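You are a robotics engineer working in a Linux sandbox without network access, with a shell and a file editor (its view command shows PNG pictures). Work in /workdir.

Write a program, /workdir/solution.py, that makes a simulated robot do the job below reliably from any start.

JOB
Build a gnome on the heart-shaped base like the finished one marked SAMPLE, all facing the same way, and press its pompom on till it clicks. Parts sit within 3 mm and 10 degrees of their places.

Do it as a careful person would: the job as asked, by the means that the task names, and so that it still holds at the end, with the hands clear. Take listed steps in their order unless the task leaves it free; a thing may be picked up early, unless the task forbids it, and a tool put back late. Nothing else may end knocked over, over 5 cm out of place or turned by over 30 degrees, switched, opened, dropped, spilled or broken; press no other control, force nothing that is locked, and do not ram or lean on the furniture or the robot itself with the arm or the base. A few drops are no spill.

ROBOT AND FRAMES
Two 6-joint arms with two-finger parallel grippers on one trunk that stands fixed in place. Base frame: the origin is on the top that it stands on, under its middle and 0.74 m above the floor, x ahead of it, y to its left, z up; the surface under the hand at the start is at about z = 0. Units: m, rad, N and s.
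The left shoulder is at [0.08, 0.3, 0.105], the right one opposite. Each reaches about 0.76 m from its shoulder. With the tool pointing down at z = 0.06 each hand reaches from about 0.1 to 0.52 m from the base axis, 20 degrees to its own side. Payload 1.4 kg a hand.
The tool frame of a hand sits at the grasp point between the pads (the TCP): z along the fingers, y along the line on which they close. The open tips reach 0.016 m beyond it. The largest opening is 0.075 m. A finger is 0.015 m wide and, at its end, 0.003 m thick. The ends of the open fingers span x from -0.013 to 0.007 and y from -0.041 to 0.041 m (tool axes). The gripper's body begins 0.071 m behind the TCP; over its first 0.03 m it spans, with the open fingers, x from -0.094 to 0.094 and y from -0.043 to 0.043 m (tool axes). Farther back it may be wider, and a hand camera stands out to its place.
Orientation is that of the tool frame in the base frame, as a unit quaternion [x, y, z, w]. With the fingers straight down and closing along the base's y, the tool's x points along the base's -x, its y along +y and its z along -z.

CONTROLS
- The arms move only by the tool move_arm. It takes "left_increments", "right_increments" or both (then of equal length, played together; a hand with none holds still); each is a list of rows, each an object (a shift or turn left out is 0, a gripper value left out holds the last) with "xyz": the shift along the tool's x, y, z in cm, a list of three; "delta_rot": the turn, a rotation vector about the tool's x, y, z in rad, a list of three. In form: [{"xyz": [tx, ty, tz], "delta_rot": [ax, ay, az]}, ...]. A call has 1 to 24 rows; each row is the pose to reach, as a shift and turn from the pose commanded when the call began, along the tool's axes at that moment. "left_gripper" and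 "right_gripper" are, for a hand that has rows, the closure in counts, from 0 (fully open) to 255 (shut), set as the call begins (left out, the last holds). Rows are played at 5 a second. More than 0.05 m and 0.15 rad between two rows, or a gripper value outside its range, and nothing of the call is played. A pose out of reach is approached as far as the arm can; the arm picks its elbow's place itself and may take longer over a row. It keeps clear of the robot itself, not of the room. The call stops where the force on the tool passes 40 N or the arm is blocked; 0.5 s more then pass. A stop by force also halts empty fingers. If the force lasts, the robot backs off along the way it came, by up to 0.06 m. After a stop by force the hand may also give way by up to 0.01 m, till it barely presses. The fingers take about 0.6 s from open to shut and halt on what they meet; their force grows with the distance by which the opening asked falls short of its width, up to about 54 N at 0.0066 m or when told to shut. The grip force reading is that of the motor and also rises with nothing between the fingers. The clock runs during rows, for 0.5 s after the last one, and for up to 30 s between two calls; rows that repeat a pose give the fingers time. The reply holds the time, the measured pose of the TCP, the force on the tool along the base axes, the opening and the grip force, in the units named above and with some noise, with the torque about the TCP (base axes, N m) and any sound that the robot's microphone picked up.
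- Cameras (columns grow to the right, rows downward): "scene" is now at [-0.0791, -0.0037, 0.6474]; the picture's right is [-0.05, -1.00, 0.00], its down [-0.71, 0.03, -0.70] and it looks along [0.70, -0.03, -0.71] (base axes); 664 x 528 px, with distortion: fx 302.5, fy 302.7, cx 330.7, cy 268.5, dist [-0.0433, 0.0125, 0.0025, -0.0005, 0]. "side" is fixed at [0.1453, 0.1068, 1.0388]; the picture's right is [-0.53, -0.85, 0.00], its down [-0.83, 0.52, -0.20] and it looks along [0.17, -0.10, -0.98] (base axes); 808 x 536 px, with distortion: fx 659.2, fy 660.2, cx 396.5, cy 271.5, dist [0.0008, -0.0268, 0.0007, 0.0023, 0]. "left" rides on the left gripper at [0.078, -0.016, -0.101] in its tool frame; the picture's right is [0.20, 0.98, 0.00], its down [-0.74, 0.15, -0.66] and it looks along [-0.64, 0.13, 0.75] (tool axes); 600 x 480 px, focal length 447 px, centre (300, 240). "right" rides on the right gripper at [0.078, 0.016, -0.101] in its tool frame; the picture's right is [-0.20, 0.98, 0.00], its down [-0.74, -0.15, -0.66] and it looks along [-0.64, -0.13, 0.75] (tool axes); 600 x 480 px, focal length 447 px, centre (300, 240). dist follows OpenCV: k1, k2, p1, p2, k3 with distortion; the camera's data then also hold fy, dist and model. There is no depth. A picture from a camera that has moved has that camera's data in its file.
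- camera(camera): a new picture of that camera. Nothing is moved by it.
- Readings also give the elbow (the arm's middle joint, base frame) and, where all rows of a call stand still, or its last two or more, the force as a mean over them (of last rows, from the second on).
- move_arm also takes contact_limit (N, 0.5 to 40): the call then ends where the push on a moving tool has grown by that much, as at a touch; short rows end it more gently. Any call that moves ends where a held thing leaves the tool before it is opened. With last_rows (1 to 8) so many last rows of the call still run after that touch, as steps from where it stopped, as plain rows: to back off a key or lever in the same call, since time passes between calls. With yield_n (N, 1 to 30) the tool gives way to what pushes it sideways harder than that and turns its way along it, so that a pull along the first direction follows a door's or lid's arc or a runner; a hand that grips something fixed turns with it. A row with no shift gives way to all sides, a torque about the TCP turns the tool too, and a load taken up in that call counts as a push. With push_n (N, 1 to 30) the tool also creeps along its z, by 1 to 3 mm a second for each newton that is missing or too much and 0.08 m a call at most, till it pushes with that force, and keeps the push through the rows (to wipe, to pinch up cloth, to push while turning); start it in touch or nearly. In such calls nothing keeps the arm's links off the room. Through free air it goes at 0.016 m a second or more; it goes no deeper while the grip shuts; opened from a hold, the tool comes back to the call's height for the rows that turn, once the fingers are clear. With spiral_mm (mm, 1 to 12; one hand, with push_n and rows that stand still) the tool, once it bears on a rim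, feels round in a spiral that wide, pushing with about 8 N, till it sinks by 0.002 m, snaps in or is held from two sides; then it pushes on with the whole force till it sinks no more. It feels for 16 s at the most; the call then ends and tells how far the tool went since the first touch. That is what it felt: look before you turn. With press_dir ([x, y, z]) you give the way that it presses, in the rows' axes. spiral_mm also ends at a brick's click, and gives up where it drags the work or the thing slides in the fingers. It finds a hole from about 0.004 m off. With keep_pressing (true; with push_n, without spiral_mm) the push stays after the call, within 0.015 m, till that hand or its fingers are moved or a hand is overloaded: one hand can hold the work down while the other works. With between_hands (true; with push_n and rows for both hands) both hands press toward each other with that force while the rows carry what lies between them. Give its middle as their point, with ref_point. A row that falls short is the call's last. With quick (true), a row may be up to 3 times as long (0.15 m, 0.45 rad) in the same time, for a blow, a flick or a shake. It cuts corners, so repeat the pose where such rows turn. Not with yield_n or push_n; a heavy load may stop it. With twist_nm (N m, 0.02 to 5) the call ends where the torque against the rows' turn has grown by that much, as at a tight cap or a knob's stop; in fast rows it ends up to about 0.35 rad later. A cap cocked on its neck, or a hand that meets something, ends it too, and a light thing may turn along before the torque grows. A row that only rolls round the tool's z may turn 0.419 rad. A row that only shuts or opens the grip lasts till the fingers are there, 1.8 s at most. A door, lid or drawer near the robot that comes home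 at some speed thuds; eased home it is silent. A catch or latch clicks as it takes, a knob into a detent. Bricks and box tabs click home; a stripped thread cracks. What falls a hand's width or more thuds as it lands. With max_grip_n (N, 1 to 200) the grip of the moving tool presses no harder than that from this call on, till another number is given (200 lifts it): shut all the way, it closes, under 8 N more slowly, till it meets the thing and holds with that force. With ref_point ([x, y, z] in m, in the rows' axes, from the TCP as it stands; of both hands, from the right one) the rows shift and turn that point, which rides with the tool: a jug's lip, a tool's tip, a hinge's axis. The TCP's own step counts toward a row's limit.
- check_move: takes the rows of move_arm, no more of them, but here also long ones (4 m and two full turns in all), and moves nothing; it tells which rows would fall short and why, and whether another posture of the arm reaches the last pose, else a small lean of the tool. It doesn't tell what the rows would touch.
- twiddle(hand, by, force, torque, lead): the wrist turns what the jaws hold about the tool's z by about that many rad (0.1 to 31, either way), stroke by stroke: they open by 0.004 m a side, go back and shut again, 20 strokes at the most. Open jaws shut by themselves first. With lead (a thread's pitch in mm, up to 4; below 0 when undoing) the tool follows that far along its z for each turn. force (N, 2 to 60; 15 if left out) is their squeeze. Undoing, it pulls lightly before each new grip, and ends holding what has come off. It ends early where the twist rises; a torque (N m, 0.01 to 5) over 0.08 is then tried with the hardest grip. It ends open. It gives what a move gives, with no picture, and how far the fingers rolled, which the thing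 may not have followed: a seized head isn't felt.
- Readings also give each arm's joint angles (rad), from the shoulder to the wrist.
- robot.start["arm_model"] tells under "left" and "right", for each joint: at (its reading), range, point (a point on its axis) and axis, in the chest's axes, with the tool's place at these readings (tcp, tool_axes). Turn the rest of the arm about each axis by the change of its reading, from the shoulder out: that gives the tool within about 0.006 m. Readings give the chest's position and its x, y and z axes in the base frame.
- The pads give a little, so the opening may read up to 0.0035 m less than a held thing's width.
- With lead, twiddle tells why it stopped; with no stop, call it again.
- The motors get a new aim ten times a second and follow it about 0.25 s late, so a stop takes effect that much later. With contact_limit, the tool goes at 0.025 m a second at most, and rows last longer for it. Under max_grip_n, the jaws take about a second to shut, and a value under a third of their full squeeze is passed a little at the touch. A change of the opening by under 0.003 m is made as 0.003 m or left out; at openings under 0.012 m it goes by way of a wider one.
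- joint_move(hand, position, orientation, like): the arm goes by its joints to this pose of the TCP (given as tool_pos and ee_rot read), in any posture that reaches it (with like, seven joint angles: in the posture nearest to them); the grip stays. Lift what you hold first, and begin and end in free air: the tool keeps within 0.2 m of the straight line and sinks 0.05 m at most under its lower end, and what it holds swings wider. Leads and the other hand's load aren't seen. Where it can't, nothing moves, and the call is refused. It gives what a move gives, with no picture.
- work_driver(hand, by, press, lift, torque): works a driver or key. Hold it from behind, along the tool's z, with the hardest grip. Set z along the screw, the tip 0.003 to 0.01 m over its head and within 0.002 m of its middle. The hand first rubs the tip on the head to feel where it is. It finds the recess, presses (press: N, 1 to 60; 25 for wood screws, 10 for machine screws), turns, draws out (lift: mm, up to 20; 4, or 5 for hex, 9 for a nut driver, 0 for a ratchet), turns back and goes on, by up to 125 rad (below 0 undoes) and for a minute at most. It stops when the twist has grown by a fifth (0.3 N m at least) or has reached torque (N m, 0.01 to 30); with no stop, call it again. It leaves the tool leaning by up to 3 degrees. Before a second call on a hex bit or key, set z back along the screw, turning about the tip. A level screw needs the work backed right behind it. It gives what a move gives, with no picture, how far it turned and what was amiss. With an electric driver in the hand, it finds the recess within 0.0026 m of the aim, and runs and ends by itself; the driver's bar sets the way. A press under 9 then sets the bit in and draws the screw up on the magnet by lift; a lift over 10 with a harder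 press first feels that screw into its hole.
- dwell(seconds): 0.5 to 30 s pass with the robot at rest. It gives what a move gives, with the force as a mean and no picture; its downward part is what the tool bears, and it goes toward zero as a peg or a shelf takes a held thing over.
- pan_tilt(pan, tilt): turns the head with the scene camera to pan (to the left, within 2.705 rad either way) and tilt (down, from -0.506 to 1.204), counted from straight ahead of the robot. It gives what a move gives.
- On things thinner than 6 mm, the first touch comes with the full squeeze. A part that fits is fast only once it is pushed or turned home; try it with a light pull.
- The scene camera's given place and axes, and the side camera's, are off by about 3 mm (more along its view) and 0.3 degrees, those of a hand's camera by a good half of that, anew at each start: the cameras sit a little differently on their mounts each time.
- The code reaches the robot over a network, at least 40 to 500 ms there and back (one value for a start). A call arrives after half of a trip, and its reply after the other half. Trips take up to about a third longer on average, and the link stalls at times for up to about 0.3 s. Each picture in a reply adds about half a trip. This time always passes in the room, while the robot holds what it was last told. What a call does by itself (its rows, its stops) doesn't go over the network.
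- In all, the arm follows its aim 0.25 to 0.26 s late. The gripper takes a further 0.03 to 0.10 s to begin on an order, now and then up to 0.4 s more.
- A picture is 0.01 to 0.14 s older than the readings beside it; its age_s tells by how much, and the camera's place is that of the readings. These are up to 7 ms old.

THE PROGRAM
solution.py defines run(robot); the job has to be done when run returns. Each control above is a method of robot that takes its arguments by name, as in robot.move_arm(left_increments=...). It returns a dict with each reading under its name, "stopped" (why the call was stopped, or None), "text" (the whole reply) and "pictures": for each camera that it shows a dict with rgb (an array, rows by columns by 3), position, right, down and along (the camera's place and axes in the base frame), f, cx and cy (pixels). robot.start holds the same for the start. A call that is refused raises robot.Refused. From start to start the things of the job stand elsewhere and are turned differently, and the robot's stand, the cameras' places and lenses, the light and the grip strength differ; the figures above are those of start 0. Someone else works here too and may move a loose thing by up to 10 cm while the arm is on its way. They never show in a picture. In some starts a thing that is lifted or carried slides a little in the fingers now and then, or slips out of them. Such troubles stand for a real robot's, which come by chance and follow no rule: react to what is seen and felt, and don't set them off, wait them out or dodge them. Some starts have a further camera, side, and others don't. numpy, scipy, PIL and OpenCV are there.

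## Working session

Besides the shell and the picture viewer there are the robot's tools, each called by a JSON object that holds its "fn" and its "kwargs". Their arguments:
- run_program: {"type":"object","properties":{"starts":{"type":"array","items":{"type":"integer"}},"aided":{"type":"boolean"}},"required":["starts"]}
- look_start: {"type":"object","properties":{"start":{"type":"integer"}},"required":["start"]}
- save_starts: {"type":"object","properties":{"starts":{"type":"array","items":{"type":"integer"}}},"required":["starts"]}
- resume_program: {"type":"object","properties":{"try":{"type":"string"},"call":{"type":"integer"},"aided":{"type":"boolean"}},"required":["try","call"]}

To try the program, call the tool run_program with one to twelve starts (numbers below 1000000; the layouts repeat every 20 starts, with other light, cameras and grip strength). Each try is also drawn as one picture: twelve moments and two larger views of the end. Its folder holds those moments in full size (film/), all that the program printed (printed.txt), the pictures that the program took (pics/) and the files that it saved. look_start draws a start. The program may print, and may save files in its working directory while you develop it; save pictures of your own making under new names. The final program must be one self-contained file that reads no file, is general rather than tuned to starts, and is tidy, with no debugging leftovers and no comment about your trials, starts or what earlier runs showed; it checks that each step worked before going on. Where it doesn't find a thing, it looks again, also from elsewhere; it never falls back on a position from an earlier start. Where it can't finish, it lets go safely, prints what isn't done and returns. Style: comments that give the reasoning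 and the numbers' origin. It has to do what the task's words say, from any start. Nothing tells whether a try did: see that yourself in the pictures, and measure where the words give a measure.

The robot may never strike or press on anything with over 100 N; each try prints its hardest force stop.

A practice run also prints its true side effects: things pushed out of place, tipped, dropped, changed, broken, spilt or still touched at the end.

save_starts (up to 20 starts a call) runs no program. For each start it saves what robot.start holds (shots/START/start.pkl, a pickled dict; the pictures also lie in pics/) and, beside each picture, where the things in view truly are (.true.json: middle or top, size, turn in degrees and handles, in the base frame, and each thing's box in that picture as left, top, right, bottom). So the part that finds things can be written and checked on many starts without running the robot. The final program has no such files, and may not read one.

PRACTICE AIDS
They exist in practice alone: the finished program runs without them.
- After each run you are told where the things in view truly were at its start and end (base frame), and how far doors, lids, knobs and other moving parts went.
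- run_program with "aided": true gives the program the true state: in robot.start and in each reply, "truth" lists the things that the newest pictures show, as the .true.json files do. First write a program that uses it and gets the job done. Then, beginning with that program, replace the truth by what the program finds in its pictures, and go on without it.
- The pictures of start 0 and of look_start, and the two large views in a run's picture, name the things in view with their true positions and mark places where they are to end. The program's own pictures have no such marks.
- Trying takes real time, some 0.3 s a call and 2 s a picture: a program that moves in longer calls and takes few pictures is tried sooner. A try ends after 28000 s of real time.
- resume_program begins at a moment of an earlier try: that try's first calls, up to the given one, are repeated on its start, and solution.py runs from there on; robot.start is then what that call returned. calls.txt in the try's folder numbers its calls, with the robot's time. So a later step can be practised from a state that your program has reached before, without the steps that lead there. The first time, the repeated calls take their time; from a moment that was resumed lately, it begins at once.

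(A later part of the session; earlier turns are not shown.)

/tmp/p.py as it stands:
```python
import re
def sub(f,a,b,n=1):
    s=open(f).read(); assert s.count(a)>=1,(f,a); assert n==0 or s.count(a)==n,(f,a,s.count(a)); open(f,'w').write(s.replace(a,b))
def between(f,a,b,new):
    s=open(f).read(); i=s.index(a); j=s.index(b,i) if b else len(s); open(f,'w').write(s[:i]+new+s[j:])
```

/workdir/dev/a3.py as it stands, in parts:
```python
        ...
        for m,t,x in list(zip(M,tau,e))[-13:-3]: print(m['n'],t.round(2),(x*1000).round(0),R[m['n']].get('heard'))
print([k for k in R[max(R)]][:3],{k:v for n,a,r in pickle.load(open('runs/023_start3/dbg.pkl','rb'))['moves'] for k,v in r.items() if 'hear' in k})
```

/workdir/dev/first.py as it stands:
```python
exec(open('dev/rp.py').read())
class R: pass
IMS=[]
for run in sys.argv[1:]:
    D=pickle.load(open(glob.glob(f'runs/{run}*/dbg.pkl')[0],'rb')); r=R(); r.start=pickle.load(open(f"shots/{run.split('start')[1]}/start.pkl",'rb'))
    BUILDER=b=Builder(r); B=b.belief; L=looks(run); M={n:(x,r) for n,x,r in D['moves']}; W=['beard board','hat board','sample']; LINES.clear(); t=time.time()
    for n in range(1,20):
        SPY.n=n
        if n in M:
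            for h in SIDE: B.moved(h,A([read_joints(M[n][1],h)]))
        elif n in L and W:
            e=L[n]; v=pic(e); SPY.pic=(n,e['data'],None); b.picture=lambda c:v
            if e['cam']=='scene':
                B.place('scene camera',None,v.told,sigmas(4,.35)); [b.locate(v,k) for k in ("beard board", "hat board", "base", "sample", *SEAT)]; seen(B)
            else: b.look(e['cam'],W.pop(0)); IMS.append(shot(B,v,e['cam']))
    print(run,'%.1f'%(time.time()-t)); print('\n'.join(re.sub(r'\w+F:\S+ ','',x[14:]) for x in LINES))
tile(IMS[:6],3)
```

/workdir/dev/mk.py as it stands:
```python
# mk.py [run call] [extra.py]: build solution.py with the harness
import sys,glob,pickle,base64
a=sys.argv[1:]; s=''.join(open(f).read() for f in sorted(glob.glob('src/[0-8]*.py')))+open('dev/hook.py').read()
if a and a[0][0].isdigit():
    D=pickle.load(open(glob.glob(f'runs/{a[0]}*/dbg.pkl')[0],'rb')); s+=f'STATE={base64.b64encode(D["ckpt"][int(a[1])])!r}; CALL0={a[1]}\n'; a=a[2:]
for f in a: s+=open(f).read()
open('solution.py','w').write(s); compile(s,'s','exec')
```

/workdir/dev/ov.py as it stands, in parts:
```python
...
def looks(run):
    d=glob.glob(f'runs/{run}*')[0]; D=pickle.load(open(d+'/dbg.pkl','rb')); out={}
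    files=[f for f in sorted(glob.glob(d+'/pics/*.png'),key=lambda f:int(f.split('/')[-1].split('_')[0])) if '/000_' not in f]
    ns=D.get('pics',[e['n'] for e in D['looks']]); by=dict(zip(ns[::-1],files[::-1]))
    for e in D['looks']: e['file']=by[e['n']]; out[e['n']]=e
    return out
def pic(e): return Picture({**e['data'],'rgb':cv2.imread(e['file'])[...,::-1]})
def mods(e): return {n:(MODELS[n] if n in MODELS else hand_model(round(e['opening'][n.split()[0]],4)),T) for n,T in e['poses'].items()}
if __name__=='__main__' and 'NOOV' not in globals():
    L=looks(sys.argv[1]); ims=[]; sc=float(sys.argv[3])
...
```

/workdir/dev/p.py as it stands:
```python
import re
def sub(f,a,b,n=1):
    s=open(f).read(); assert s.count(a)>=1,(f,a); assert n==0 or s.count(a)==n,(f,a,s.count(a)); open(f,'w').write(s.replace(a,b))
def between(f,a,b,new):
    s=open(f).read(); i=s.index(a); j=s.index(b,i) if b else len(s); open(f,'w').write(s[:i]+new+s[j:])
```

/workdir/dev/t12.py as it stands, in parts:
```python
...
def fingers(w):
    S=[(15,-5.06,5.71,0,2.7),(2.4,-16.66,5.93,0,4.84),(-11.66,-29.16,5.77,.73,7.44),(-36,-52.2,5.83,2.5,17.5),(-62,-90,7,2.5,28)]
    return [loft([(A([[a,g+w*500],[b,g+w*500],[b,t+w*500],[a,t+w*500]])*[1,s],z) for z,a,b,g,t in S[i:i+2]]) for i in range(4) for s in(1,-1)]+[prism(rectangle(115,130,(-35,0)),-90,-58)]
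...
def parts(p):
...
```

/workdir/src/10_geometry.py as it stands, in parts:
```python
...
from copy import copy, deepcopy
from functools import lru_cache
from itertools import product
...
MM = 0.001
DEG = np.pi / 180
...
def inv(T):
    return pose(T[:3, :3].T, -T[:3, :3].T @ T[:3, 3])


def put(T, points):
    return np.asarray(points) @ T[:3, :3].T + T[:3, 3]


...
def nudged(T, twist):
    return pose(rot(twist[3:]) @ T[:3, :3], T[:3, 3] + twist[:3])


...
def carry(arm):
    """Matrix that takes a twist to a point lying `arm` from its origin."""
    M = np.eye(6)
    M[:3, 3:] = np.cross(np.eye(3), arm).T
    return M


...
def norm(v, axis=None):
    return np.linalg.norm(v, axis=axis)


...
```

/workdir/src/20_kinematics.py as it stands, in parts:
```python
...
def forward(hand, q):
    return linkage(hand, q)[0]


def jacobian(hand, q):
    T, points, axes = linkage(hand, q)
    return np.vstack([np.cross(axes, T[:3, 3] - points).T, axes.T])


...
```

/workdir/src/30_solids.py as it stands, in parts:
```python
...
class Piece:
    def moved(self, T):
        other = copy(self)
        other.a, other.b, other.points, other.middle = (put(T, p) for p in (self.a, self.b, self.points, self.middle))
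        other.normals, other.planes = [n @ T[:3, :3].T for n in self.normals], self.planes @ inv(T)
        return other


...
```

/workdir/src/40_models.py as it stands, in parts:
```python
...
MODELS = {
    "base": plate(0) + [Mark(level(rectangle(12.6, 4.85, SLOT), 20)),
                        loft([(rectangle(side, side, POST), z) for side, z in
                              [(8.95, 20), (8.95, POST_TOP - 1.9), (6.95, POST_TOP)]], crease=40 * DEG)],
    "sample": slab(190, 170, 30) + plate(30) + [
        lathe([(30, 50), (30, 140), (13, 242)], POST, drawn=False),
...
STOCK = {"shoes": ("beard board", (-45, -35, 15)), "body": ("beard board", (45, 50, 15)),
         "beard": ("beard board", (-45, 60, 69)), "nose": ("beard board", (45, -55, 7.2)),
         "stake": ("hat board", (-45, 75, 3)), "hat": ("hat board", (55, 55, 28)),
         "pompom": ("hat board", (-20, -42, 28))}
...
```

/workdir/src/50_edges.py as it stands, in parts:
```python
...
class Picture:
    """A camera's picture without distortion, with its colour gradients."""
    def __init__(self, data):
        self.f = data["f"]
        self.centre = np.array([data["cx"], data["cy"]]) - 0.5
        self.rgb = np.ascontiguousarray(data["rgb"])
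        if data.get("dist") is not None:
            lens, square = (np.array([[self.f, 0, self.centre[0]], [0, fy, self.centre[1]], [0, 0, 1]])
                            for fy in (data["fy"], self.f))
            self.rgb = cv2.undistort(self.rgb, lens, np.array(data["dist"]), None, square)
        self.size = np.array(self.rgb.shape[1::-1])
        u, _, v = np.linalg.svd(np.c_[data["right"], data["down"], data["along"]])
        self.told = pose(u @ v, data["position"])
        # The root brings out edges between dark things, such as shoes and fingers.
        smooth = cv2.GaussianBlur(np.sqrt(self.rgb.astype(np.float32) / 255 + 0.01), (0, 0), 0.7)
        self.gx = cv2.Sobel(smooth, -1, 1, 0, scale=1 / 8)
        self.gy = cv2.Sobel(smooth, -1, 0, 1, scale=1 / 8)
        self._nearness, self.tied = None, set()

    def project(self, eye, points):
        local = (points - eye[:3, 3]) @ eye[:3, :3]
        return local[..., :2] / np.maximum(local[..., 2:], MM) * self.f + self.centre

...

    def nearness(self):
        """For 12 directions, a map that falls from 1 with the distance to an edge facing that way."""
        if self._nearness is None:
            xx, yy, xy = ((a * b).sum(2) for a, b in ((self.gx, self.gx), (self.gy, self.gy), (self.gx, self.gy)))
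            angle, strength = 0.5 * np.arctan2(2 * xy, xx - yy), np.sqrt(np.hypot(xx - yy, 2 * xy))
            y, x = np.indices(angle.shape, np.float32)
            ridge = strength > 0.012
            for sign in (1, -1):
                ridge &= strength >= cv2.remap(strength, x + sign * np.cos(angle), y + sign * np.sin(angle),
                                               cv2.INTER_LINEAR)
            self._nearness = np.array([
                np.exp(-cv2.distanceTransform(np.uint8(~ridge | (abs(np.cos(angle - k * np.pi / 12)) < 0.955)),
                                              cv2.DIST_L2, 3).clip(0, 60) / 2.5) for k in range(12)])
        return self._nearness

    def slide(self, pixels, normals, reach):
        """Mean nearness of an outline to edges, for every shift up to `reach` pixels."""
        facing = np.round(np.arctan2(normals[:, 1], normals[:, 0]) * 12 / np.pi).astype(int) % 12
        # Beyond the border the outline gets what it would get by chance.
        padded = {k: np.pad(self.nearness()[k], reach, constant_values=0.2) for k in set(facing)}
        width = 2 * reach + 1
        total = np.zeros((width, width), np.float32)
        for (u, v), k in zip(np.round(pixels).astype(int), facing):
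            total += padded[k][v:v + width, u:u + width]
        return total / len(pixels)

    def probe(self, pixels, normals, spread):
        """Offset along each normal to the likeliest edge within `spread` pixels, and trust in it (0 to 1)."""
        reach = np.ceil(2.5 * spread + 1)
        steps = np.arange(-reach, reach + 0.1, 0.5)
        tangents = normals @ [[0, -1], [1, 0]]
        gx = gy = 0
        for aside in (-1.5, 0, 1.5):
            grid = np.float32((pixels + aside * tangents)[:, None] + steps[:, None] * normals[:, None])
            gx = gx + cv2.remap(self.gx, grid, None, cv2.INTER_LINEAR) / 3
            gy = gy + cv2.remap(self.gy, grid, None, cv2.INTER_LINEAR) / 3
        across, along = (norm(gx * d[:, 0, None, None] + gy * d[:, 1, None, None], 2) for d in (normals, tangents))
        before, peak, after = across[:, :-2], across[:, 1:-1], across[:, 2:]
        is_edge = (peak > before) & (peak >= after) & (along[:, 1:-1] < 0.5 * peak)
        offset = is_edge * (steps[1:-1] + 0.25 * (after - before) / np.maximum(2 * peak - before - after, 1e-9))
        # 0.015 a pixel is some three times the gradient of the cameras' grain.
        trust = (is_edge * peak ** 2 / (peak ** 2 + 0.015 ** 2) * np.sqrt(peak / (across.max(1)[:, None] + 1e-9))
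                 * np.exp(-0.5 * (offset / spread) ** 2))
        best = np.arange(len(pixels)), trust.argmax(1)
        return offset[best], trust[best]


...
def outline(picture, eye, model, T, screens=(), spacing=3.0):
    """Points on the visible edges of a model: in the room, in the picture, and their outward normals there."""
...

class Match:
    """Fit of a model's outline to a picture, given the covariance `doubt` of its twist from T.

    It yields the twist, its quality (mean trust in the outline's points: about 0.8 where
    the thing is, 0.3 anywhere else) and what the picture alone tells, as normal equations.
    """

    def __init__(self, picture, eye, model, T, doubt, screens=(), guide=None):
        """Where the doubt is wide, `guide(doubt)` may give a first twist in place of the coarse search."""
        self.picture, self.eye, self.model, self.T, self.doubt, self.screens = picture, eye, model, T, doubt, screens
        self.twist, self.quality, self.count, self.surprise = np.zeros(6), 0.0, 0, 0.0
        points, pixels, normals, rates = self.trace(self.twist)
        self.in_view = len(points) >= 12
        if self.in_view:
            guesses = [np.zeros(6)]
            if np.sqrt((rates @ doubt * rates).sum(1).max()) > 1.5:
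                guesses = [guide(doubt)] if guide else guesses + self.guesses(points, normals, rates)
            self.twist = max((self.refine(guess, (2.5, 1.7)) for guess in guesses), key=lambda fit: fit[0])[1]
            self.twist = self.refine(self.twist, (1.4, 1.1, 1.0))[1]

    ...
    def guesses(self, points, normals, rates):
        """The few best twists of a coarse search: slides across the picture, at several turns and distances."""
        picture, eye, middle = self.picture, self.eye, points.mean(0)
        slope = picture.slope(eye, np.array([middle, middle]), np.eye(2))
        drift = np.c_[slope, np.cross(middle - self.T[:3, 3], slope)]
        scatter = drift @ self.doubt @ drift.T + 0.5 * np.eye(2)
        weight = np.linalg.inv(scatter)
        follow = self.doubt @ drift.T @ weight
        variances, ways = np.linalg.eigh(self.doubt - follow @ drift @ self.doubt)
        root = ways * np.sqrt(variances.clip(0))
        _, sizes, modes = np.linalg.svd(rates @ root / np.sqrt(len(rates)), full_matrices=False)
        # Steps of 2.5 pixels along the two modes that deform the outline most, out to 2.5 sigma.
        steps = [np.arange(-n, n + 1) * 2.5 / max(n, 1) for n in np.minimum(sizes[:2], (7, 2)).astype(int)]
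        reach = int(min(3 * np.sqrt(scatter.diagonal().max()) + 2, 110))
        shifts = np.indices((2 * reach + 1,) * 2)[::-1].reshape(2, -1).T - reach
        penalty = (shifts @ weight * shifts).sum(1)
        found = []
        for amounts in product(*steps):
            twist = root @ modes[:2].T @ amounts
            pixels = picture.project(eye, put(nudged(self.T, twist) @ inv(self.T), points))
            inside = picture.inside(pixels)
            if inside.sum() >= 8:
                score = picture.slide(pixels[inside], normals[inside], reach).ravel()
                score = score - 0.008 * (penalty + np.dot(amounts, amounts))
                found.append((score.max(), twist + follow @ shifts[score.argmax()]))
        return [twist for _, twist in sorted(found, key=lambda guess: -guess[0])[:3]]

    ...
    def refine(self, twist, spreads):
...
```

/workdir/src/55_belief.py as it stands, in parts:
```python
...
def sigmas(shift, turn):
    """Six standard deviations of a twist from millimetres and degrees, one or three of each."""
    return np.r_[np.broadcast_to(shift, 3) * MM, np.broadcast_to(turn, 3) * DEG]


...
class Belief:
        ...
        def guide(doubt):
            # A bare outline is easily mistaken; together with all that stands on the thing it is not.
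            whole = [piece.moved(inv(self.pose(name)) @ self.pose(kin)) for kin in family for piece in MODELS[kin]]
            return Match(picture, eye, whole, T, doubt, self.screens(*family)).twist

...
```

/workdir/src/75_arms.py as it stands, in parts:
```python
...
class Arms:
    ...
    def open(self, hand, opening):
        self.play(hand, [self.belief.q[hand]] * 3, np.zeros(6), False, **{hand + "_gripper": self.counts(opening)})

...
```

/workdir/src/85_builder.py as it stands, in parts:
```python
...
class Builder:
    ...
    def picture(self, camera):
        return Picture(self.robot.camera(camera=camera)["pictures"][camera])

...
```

View /workdir/v/a.png

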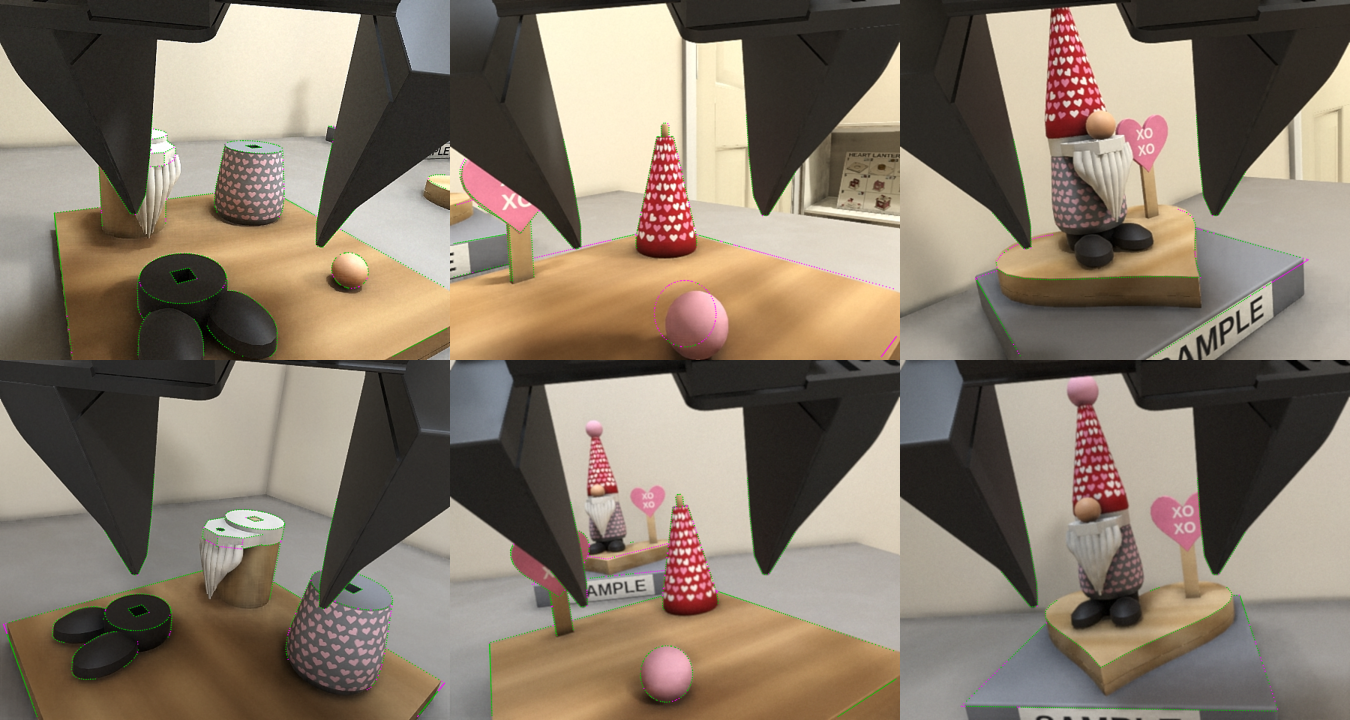

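```bash
cd /workdir; cat > dev/wide.py <<'E'
exec(open('dev/rp.py').read())
rng=np.random.default_rng(0); cases=[]
for run in ['026_start4','026_start5','026_start6','026_start7','026_start8','023_start3']:
    L=looks(run); ns=[n for n in sorted(L) if L[n]['cam']!='scene']
    for k,name in ((0,'beard board'),(1,'hat board')):
        if run=='026_start6' and k==1 or run=='026_start5' and k==0: continue
        cases.append((run,L[ns[k]],name))
def test(Match,reps=4):
    rng=np.random.default_rng(0); t=time.time(); out=[]
    for run,e,name in cases:
        v=pic(e); P=e['poses']; fam=[name]+[p for p,(b,_) in STOCK.items() if b==name and norm(P[p][:2,3]-P[name][:2,3])<.1]
        whole=[pc.moved(inv(P[name])@P[k]) for k in fam for pc in MODELS[k]]; M=mods(e); sc=[(*M[k],1.2*MM) for k in M if 'fingers' in k]
        h=e['cam']; q=e['q'][h]; J=carry(P[name][:3,3]-forward(h,q)[:3,3])@jacobian(h,q)*A([1.5,1.5,1.5,2,2,4])*DEG
        doubt=J@J.T+np.diag(sigmas((7,7,2),(.6,.7,.6))**2); pts=outline(v,e['eye'],whole,P[name],sc)[0]; errs=[]
        for _ in range(reps):
            T=nudged(P[name],rng.multivariate_normal(np.zeros(6),doubt)); m=Match(v,e['eye'],whole,T,doubt,sc)
            errs.append(norm(v.project(e['eye'],put(nudged(T,m.twist)@inv(P[name]),pts))-v.project(e['eye'],pts),1).mean())
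        out.append(errs)
    out=A(out); print('fail',(out>3).sum(),'of',out.size,(out>3).sum(1),'time %.2f'%((time.time()-t)/out.size))
src=open('src/50_edges.py').read()
def variant(*pairs):
    s=src
    for a,b in pairs: assert a in s,a; s=s.replace(a,b)
    g=dict(globals()); exec(s[s.index('class Match'):],g); return g['Match']
if __name__=='__main__' and len(sys.argv)==1:
  test(Match)
  test(variant(("(2.5, 1.7))","(7, 4.5, 3, 2.5, 1.7))")))
  test(variant(("(2.5, 1.7))","(7, 4.5, 3, 2.5, 1.7))"),("guess[0])[:3]","guess[0])[:8]")))
E
python3 dev/wide.py
```

```text
fail 23 of 40 [2 1 2 3 1 1 3 3 4 3] time 0.69
fail 10 of 40 [2 1 0 3 0 0 2 0 2 0] time 0.73
fail 9 of 40 [2 1 0 4 0 0 0 0 2 0] time 0.92
```

```bash
cd /workdir; cat > /tmp/e.py <<'E'
exec(open('dev/p.py').read())
f='src/50_edges.py'
between(f,"        # The root brings out edges","    def project(",'''        self.tied = set()

    @cached_property
    def gradients(self):
        # The root brings out edges between dark things, such as shoes and fingers.
        smooth = cv2.GaussianBlur(np.sqrt(self.rgb.astype(np.float32) / 255 + 0.01), (0, 0), 0.7)
        return cv2.Sobel(smooth, -1, 1, 0, scale=1 / 8), cv2.Sobel(smooth, -1, 0, 1, scale=1 / 8)

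    @cached_property
    def halved(self):
        (cx, cy), axes = (self.centre + 0.5) / 2, dict(zip(("right", "down", "along", "position"), self.told[:3].T))
        rgb = cv2.resize(self.rgb, None, fx=0.5, fy=0.5, interpolation=cv2.INTER_AREA)
        return Picture(dict(axes, rgb=rgb, f=self.f / 2, cx=cx, cy=cy))

''')
between(f,"    def nearness(self)","    def slide(",'''    @cached_property
    def nearness(self):
        """For 12 directions, a map that falls from 1 with the distance to an edge facing that way."""
        gx, gy = self.gradients
        xx, yy, xy = (gx * gx).sum(2), (gy * gy).sum(2), (gx * gy).sum(2)
        angle, strength = 0.5 * np.arctan2(2 * xy, xx - yy), np.sqrt(np.hypot(xx - yy, 2 * xy))
        y, x = np.indices(angle.shape, np.float32)
        ridge = strength > 0.012
        for sign in (1, -1):
            ridge &= strength >= cv2.remap(strength, x + sign * np.cos(angle), y + sign * np.sin(angle), cv2.INTER_LINEAR)
        others = [np.uint8(~ridge | (abs(np.cos(angle - k * np.pi / 12)) < 0.955)) for k in range(12)]
        return [np.exp(-cv2.distanceTransform(other, cv2.DIST_L2, 3).clip(0, 60) / 2.5) for other in others]

''')
sub(f,"self.nearness()[k]","self.nearness[k]")
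sub(f,"cv2.remap(self.gx,","cv2.remap(self.gradients[0],"); sub(f,"cv2.remap(self.gy,","cv2.remap(self.gradients[1],")
sub('src/10_geometry.py',"import lru_cache","import cached_property, lru_cache")
between(f,"            guesses = [np.zeros(6)]\n","            self.twist = max(",'''            guesses, spread = [np.zeros(6)], np.sqrt((rates @ doubt * rates).sum(1).max())
            if guide and spread > 1.5:
                guesses = [guide(doubt)]
            elif spread > 1.5:
                # A picture of half the size halves the spread, and blurs the patterns on the parts.
                halve = spread > 9 and pixels.std(0).max() > 20 and picture.size[0] > 100
                if halve:
                    guesses.append(Match(picture.halved, eye, model, T, doubt, screens).twist)
                if not halve or spread < 30:
                    guesses += self.guesses(points, normals, rates)
''')
sub(f,"self.refine(guess, (2.5, 1.7))","self.refine(guess, (3.5, 2.5, 1.7))")
E
python3 /tmp/e.py; grep -n "_nearness\|\.gx\|nearness()" src/* dev/hook.py dev/ov.py dev/rp.py; cat > /tmp/t.py <<'E'
import sys; sys.argv.append(1)
exec(open('dev/wide.py').read())
test(Match)
test(variant(("(3.5, 2.5, 1.7))","(2.5, 1.7))")))
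test(variant(("picture.size[0] > 100","picture.size[0] > 200")))
test(variant(("guess[0])[:3]","guess[0])[:6]")))
test(variant(("spread < 30","spread < 90")))
E
python3 /tmp/t.py
```

```text
fail 7 of 40 [0 0 4 2 0 0 1 0 0 0] time 0.27
fail 7 of 40 [0 0 2 2 0 0 2 0 1 0] time 0.25
fail 10 of 40 [0 0 4 4 0 0 1 0 1 0] time 0.24
fail 8 of 40 [0 0 4 3 0 0 1 0 0 0] time 0.34
fail 3 of 40 [0 0 0 2 0 0 1 0 0 0] time 1.04
```

```bash
cd /workdir; python3 dev/first.py 026_start{5,6,7,9}; python3 dev/mk.py
```

```text
026_start5 5.3
l  beardB:0.90/188/1 shoes:X body:0.82/104/1 nose:0.80/48/0 beard:0.72/43/0 
r  hatB:0.92/190/2 stake:0.74/143/9 hat:0.84/108/1 pompom:0.87/136/6 
r  sample:0.82/211/6 
026_start6 5.8
l  beardB:0.86/180/4 shoes:0.89/271/0 body:0.77/131/1 beard:0.69/46/0 nose:0.75/101/0 
r  hatB:0.83/102/8 stake:0.79/141/10 hat:0.68/93/1 sample:0.85/29/3 pompom:0.81/126/2!2.4 
r  sample:0.81/212/8!4.0 
026_start7 5.3
l  beardB:0.88/172/1 shoes:0.88/290/0 beard:0.82/188/0 body:0.68/125/2 
r  hatB:0.86/160/2 hat:0.63/91/1 stake:0.84/119/3 pompom:0.76/140/4 
r  sample:0.67/219/1 
026_start9 4.0
l  beardB:0.76/158/6 shoes:0.84/331/1 body:0.77/153/1 beard:0.70/47/0 
r  hatB:0.93/189/3 stake:0.68/93/3 hat:0.75/63/0 pompom:0.87/138/8 
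r  sample:0.64/206/3 
```

{"fn": "run_program", "kwargs": {"starts": [9,10,11,12,13,14,15,16], "aided": true}}

```text
start 9: the program ran to its end; ended at 506 s after 330 calls; force stops 0; side effects: none; picture: runs/027_start9/film.png
truly, at the start (base frame, m): gnome base middle [0.305, 0.034, 0.064], turned 105.0 degrees; gnome shoe block middle [0.247, 0.355, 0.023], turned -90.0 degrees; gnome body middle [0.345, 0.265, 0.043], turned -90.0 degrees; gnome beard middle [0.345, 0.355, 0.052], turned -90.0 degrees; gnome nose middle [0.167, -0.036, 0.013], turned 61.0 degrees; gnome hat middle [0.324, -0.337, 0.075], turned -85.0 degrees; heart stake middle [0.334, -0.236, 0.054], turned -85.0 degrees; pink pompom middle [0.218, -0.271, 0.04], turned -85.0 degrees; beard board middle [0.295, 0.31, 0.041], turned -90.0 degrees; hat board middle [0.264, -0.287, 0.014], turned -85.0 degrees; sample gnome middle [0.571, -0.194, 0.121], turned -104.0 degrees
truly, at the end (base frame, m): gnome base middle [0.309, 0.032, 0.064], turned -105.0 degrees; gnome shoe block middle [0.318, 0.044, 0.028], turned -105.0 degrees; gnome body middle [0.33, 0.041, 0.064], turned -105.0 degrees; gnome beard middle [0.32, 0.043, 0.074], turned -105.0 degrees; gnome nose middle [0.297, 0.049, 0.105], turned 90.0 degrees; gnome hat middle [0.329, 0.041, 0.15], turned -105.0 degrees; heart stake middle [0.325, -0.026, 0.058], turned -105.0 degrees; pink pompom middle [0.329, 0.041, 0.2], turned -59.0 degrees; beard board middle [0.295, 0.308, 0.041], turned -90.0 degrees; hat board middle [0.264, -0.287, 0.014], turned -85.0 degrees; sample gnome middle [0.571, -0.194, 0.121], turned -104.0 degrees
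321  487 !!  snap

start 10: the program ran to its end; ended at 558 s after 325 calls; force stops 0; side effects: none; picture: runs/027_start10/film.png
truly, at the start (base frame, m): gnome base middle [0.25, -0.113, 0.064], turned -67.0 degrees; gnome shoe block middle [0.255, 0.315, 0.023], turned -96.0 degrees; gnome body middle [0.342, 0.215, 0.043], turned -96.0 degrees; gnome beard middle [0.352, 0.304, 0.052], turned -96.0 degrees; gnome nose middle [0.238, 0.226, 0.02], turned -96.0 degrees; gnome hat middle [0.354, -0.448, 0.075], turned -88.0 degrees; heart stake middle [0.371, -0.348, 0.054], turned -88.0 degrees; pink pompom middle [0.252, -0.376, 0.04], turned -88.0 degrees; beard board middle [0.297, 0.265, 0.041], turned -96.0 degrees; sample gnome middle [0.507, -0.238, 0.121], turned -91.0 degrees; hat board middle [0.298, -0.395, 0.014], turned -88.0 degrees
truly, at the end (base frame, m): gnome base middle [0.254, -0.112, 0.064], turned -92.0 degrees; gnome shoe block middle [0.259, -0.098, 0.028], turned -92.0 degrees; gnome body middle [0.272, -0.098, 0.064], turned -92.0 degrees; gnome beard middle [0.263, -0.098, 0.074], turned -92.0 degrees; gnome nose middle [0.239, -0.097, 0.105], turned -122.0 degrees; gnome hat middle [0.273, -0.098, 0.15], turned -92.0 degrees; heart stake middle [0.279, -0.164, 0.058], turned -92.0 degrees; pink pompom middle [0.273, -0.098, 0.2], turned -1.0 degrees; hat board middle [0.298, -0.395, 0.014], turned -88.0 degrees; beard board middle [0.297, 0.265, 0.041], turned -96.0 degrees; sample gnome middle [0.507, -0.238, 0.121], turned -91.0 degrees
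316  538 !!  snap

start 11: the program ran to its end; ended at 449 s after 305 calls; force stops 0; side effects: none; picture: runs/027_start11/film.png
truly, at the start (base frame, m): gnome base middle [0.319, -0.017, 0.064], turned -126.0 degrees; gnome shoe block middle [0.297, 0.305, 0.023], turned -90.0 degrees; gnome body middle [0.395, 0.215, 0.043], turned -90.0 degrees; gnome beard middle [0.395, 0.305, 0.052], turned -90.0 degrees; gnome nose middle [0.29, 0.215, 0.02], turned -90.0 degrees; gnome hat middle [0.377, -0.471, 0.075], turned -100.0 degrees; heart stake middle [0.413, -0.376, 0.054], turned -100.0 degrees; pink pompom middle [0.291, -0.379, 0.04], turned -100.0 degrees; beard board middle [0.345, 0.26, 0.041], turned -90.0 degrees; hat board middle [0.332, -0.407, 0.014], turned -100.0 degrees; sample gnome middle [0.57, -0.234, 0.121], turned -99.0 degrees
truly, at the end (base frame, m): gnome base middle [0.32, -0.02, 0.064], turned -99.0 degrees; gnome shoe block middle [0.328, -0.007, 0.028], turned -100.0 degrees; gnome body middle [0.34, -0.009, 0.064], turned -100.0 degrees; gnome beard middle [0.33, -0.008, 0.074], turned -100.0 degrees; gnome nose middle [0.307, -0.005, 0.105], turned -115.0 degrees; gnome hat middle [0.34, -0.01, 0.15], turned -100.0 degrees; heart stake middle [0.341, -0.077, 0.058], turned -99.0 degrees; pink pompom middle [0.34, -0.01, 0.2], turned -25.0 degrees; hat board middle [0.332, -0.407, 0.014], turned -100.0 degrees; beard board middle [0.345, 0.26, 0.041], turned -90.0 degrees; sample gnome middle [0.57, -0.234, 0.121], turned -99.0 degrees
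296  430 !!  snap

start 12: the program ran to its end; ended at 515 s after 306 calls; force stops 0; side effects: none; picture: runs/027_start12/film.png
truly, at the start (base frame, m): gnome base middle [0.341, -0.064, 0.064], turned 152.0 degrees; gnome shoe block middle [0.297, 0.305, 0.023], turned -90.0 degrees; gnome body middle [0.395, 0.215, 0.043], turned -90.0 degrees; gnome beard middle [0.395, 0.305, 0.052], turned -90.0 degrees; gnome nose middle [0.175, 0.1, 0.013], turned 146.0 degrees; gnome hat middle [0.383, -0.371, 0.075], turned -101.0 degrees; heart stake middle [0.421, -0.276, 0.054], turned -101.0 degrees; pink pompom middle [0.299, -0.278, 0.04], turned -101.0 degrees; beard board middle [0.345, 0.26, 0.041], turned -90.0 degrees; hat board middle [0.34, -0.306, 0.014], turned -101.0 degrees; sample gnome middle [0.604, -0.189, 0.121], turned -94.0 degrees
truly, at the end (base frame, m): gnome base middle [0.347, -0.064, 0.064], turned -94.0 degrees; gnome shoe block middle [0.353, -0.051, 0.028], turned -93.0 degrees; gnome body middle [0.366, -0.052, 0.064], turned -94.0 degrees; gnome beard middle [0.356, -0.051, 0.074], turned -94.0 degrees; gnome nose middle [0.333, -0.049, 0.105], turned 113.0 degrees; gnome hat middle [0.366, -0.052, 0.15], turned -94.0 degrees; heart stake middle [0.374, -0.118, 0.058], turned -94.0 degrees; pink pompom middle [0.366, -0.052, 0.2], turned -66.0 degrees; hat board middle [0.34, -0.306, 0.014], turned -101.0 degrees; beard board middle [0.345, 0.26, 0.041], turned -90.0 degrees
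297  495 !!  snap

start 13: the program ran to its end; ended at 523 s after 325 calls; force stops 0; side effects: none; picture: runs/027_start13/film.png
truly, at the start (base frame, m): gnome base middle [0.316, 0.003, 0.064], turned 49.0 degrees; gnome shoe block middle [0.297, 0.355, 0.023], turned -90.0 degrees; gnome body middle [0.395, 0.265, 0.043], turned -90.0 degrees; gnome beard middle [0.395, 0.355, 0.052], turned -90.0 degrees; gnome nose middle [0.196, 0.176, 0.013], turned 39.0 degrees; gnome hat middle [0.382, -0.32, 0.075], turned -81.0 degrees; heart stake middle [0.387, -0.219, 0.054], turned -81.0 degrees; pink pompom middle [0.272, -0.261, 0.04], turned -81.0 degrees; beard board middle [0.345, 0.31, 0.041], turned -90.0 degrees; hat board middle [0.32, -0.274, 0.014], turned -81.0 degrees; sample gnome middle [0.564, -0.187, 0.121], turned -84.0 degrees
truly, at the end (base frame, m): gnome base middle [0.322, 0.012, 0.064], turned -85.0 degrees; gnome shoe block middle [0.327, 0.026, 0.028], turned -85.0 degrees; gnome body middle [0.34, 0.028, 0.064], turned -86.0 degrees; gnome beard middle [0.33, 0.027, 0.074], turned -86.0 degrees; gnome nose middle [0.306, 0.025, 0.105], turned 13.0 degrees; gnome hat middle [0.339, 0.028, 0.15], turned -86.0 degrees; heart stake middle [0.356, -0.037, 0.058], turned -85.0 degrees; pink pompom middle [0.339, 0.028, 0.2], turned -57.0 degrees; beard board middle [0.345, 0.31, 0.041], turned -90.0 degrees; hat board middle [0.32, -0.274, 0.014], turned -81.0 degrees
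316  504 !!  snap

start 14: the program ran to its end; ended at 544 s after 403 calls; force stops 0; side effects: gnome sign is still touched; picture: runs/027_start14/film.png
truly, at the start (base frame, m): gnome base middle [0.336, 0.029, 0.064], turned 177.0 degrees; gnome shoe block middle [0.301, 0.367, 0.023], turned -101.0 degrees; gnome body middle [0.38, 0.261, 0.043], turned -101.0 degrees; gnome beard middle [0.397, 0.349, 0.052], turned -101.0 degrees; gnome nose middle [0.204, 0.07, 0.013], turned 17.0 degrees; gnome hat middle [0.374, -0.291, 0.075], turned -71.0 degrees; heart stake middle [0.359, -0.19, 0.054], turned -71.0 degrees; pink pompom middle [0.255, -0.253, 0.04], turned -71.0 degrees; beard board middle [0.34, 0.314, 0.041], turned -101.0 degrees; hat board middle [0.304, -0.257, 0.014], turned -71.0 degrees; sample gnome middle [0.586, -0.139, 0.121], turned -117.0 degrees
truly, at the end (base frame, m): gnome base middle [0.337, 0.029, 0.064], turned -118.0 degrees; gnome shoe block middle [0.348, 0.039, 0.028], turned -118.0 degrees; gnome body middle [0.359, 0.033, 0.064], turned -117.0 degrees; gnome beard middle [0.35, 0.037, 0.074], turned -118.0 degrees; gnome nose middle [0.33, 0.048, 0.105], turned 31.0 degrees; gnome hat middle [0.374, -0.291, 0.075], turned -71.0 degrees; heart stake middle [0.396, 0.062, 0.293], turned -109.0 degrees; pink pompom middle [0.255, -0.253, 0.04], turned -71.0 degrees; hat board middle [0.304, -0.257, 0.014], turned -71.0 degrees; sample gnome middle [0.586, -0.139, 0.121], turned -117.0 degrees; beard board middle [0.339, 0.314, 0.041], turned -101.0 degrees
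399  528 TROUBLE the stake doesn't go in
401  534 TROUBLE the left arm has no clear way
402  538 TROUBLE the left arm has no clear way
403  544 TROUBLE the left arm has no clear way

start 15: the program ran to its end; ended at 481 s after 317 calls; force stops 0; side effects: none; picture: runs/027_start15/film.png
truly, at the start (base frame, m): gnome base middle [0.26, -0.064, 0.064], turned -46.0 degrees; gnome shoe block middle [0.25, 0.267, 0.023], turned -98.0 degrees; gnome body middle [0.335, 0.165, 0.043], turned -98.0 degrees; gnome beard middle [0.347, 0.254, 0.052], turned -98.0 degrees; gnome nose middle [0.231, 0.179, 0.02], turned -98.0 degrees; gnome hat middle [0.32, -0.427, 0.075], turned -102.0 degrees; heart stake middle [0.36, -0.333, 0.054], turned -102.0 degrees; pink pompom middle [0.238, -0.333, 0.04], turned -102.0 degrees; beard board middle [0.291, 0.217, 0.041], turned -98.0 degrees; hat board middle [0.278, -0.362, 0.014], turned -102.0 degrees; sample gnome middle [0.562, -0.296, 0.121], turned -95.0 degrees
truly, at the end (base frame, m): gnome base middle [0.267, -0.061, 0.064], turned -95.0 degrees; gnome shoe block middle [0.274, -0.047, 0.028], turned -95.0 degrees; gnome body middle [0.286, -0.048, 0.064], turned -94.0 degrees; gnome beard middle [0.276, -0.047, 0.074], turned -94.0 degrees; gnome nose middle [0.253, -0.046, 0.105], turned -124.0 degrees; gnome hat middle [0.286, -0.048, 0.15], turned -95.0 degrees; heart stake middle [0.293, -0.115, 0.058], turned -94.0 degrees; pink pompom middle [0.286, -0.048, 0.2], turned -79.0 degrees; hat board middle [0.278, -0.362, 0.014], turned -102.0 degrees; beard board middle [0.291, 0.217, 0.041], turned -97.0 degrees; sample gnome middle [0.562, -0.296, 0.121], turned -95.0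 degrees
308  461 !!  snap

start 16: the program ran to its end; ended at 535 s after 378 calls; force stops 0; side effects: none; picture: runs/027_start16/film.png
truly, at the start (base frame, m): gnome base middle [0.353, -0.159, 0.064], turned 67.0 degrees; gnome shoe block middle [0.296, 0.261, 0.023], turned -102.0 degrees; gnome body middle [0.373, 0.152, 0.043], turned -102.0 degrees; gnome beard middle [0.392, 0.24, 0.052], turned -102.0 degrees; gnome nose middle [0.31, -0.012, 0.013], turned 117.0 degrees; gnome hat middle [0.397, -0.489, 0.075], turned -95.0 degrees; heart stake middle [0.424, -0.391, 0.054], turned -95.0 degrees; pink pompom middle [0.303, -0.406, 0.04], turned -95.0 degrees; beard board middle [0.333, 0.207, 0.041], turned -102.0 degrees; hat board middle [0.347, -0.429, 0.014], turned -95.0 degrees; sample gnome middle [0.621, -0.215, 0.121], turned -84.0 degrees
truly, at the end (base frame, m): gnome base middle [0.353, -0.153, 0.064], turned -84.0 degrees; gnome shoe block middle [0.357, -0.138, 0.028], turned -84.0 degrees; gnome body middle [0.369, -0.137, 0.064], turned -83.0 degrees; gnome beard middle [0.359, -0.138, 0.074], turned -85.0 degrees; gnome nose middle [0.336, -0.14, 0.105], turned 92.0 degrees; gnome hat middle [0.369, -0.137, 0.15], turned -85.0 degrees; heart stake middle [0.388, -0.201, 0.058], turned -84.0 degrees; pink pompom middle [0.369, -0.137, 0.2], turned -55.0 degrees; hat board middle [0.347, -0.429, 0.014], turned -95.0 degrees; beard board middle [0.333, 0.207, 0.041], turned -102.0 degrees
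370  518 !!  snap
```

```bash
cd /workdir; ls; ls src dev; wc -l src/*
```

```text
dev
pics
runs
shots
solution.py
src
start0
v
dev:
a1.py
a2.py
a3.py
a4.py
a5.py
a6.py
a7.py
cal.pkl
cams.pkl
crop.py
e1.py
e10.py
e2.py
e3.py
e4.py
e5.py
e6.py
e7.py
e8.py
e9.py
first.py
hook.py
kin0.py
lg.sh
lib0.py
m1.py
m2.py
mk.py
mont.py
mv.py
off.py
ov.py
p.py
par_left.pkl
par_right.pkl
r1.py
reach.py
refit.py
rp.py
s_a.py
s_on.py
shape.py
shape2.py
sheet.py
t1.py
t10.py
t11.py
t12.py
t13.py
t14.py
t15.py
t16.py
t17.py
t18.py
t19.py
t2.py
t20.py
t21.py
t22.py
t23.py
t24.py
t25.py
t3.py
t4.py
t5.py
t6.py
t7.py
t8.py
t9.py
tab.py
vis0.py
wide.py

src:
10_geometry.py
20_kinematics.py
30_solids.py
40_models.py
50_edges.py
55_belief.py
60_search.py
70_room.py
75_arms.py
80_plans.py
85_builder.py
  105 src/10_geometry.py
   86 src/20_kinematics.py
  108 src/30_solids.py
   98 src/40_models.py
  217 src/50_edges.py
  288 src/55_belief.py
  129 src/60_search.py
  134 src/70_room.py
  170 src/75_arms.py
  161 src/80_plans.py
  338 src/85_builder.py
 1834 total
```

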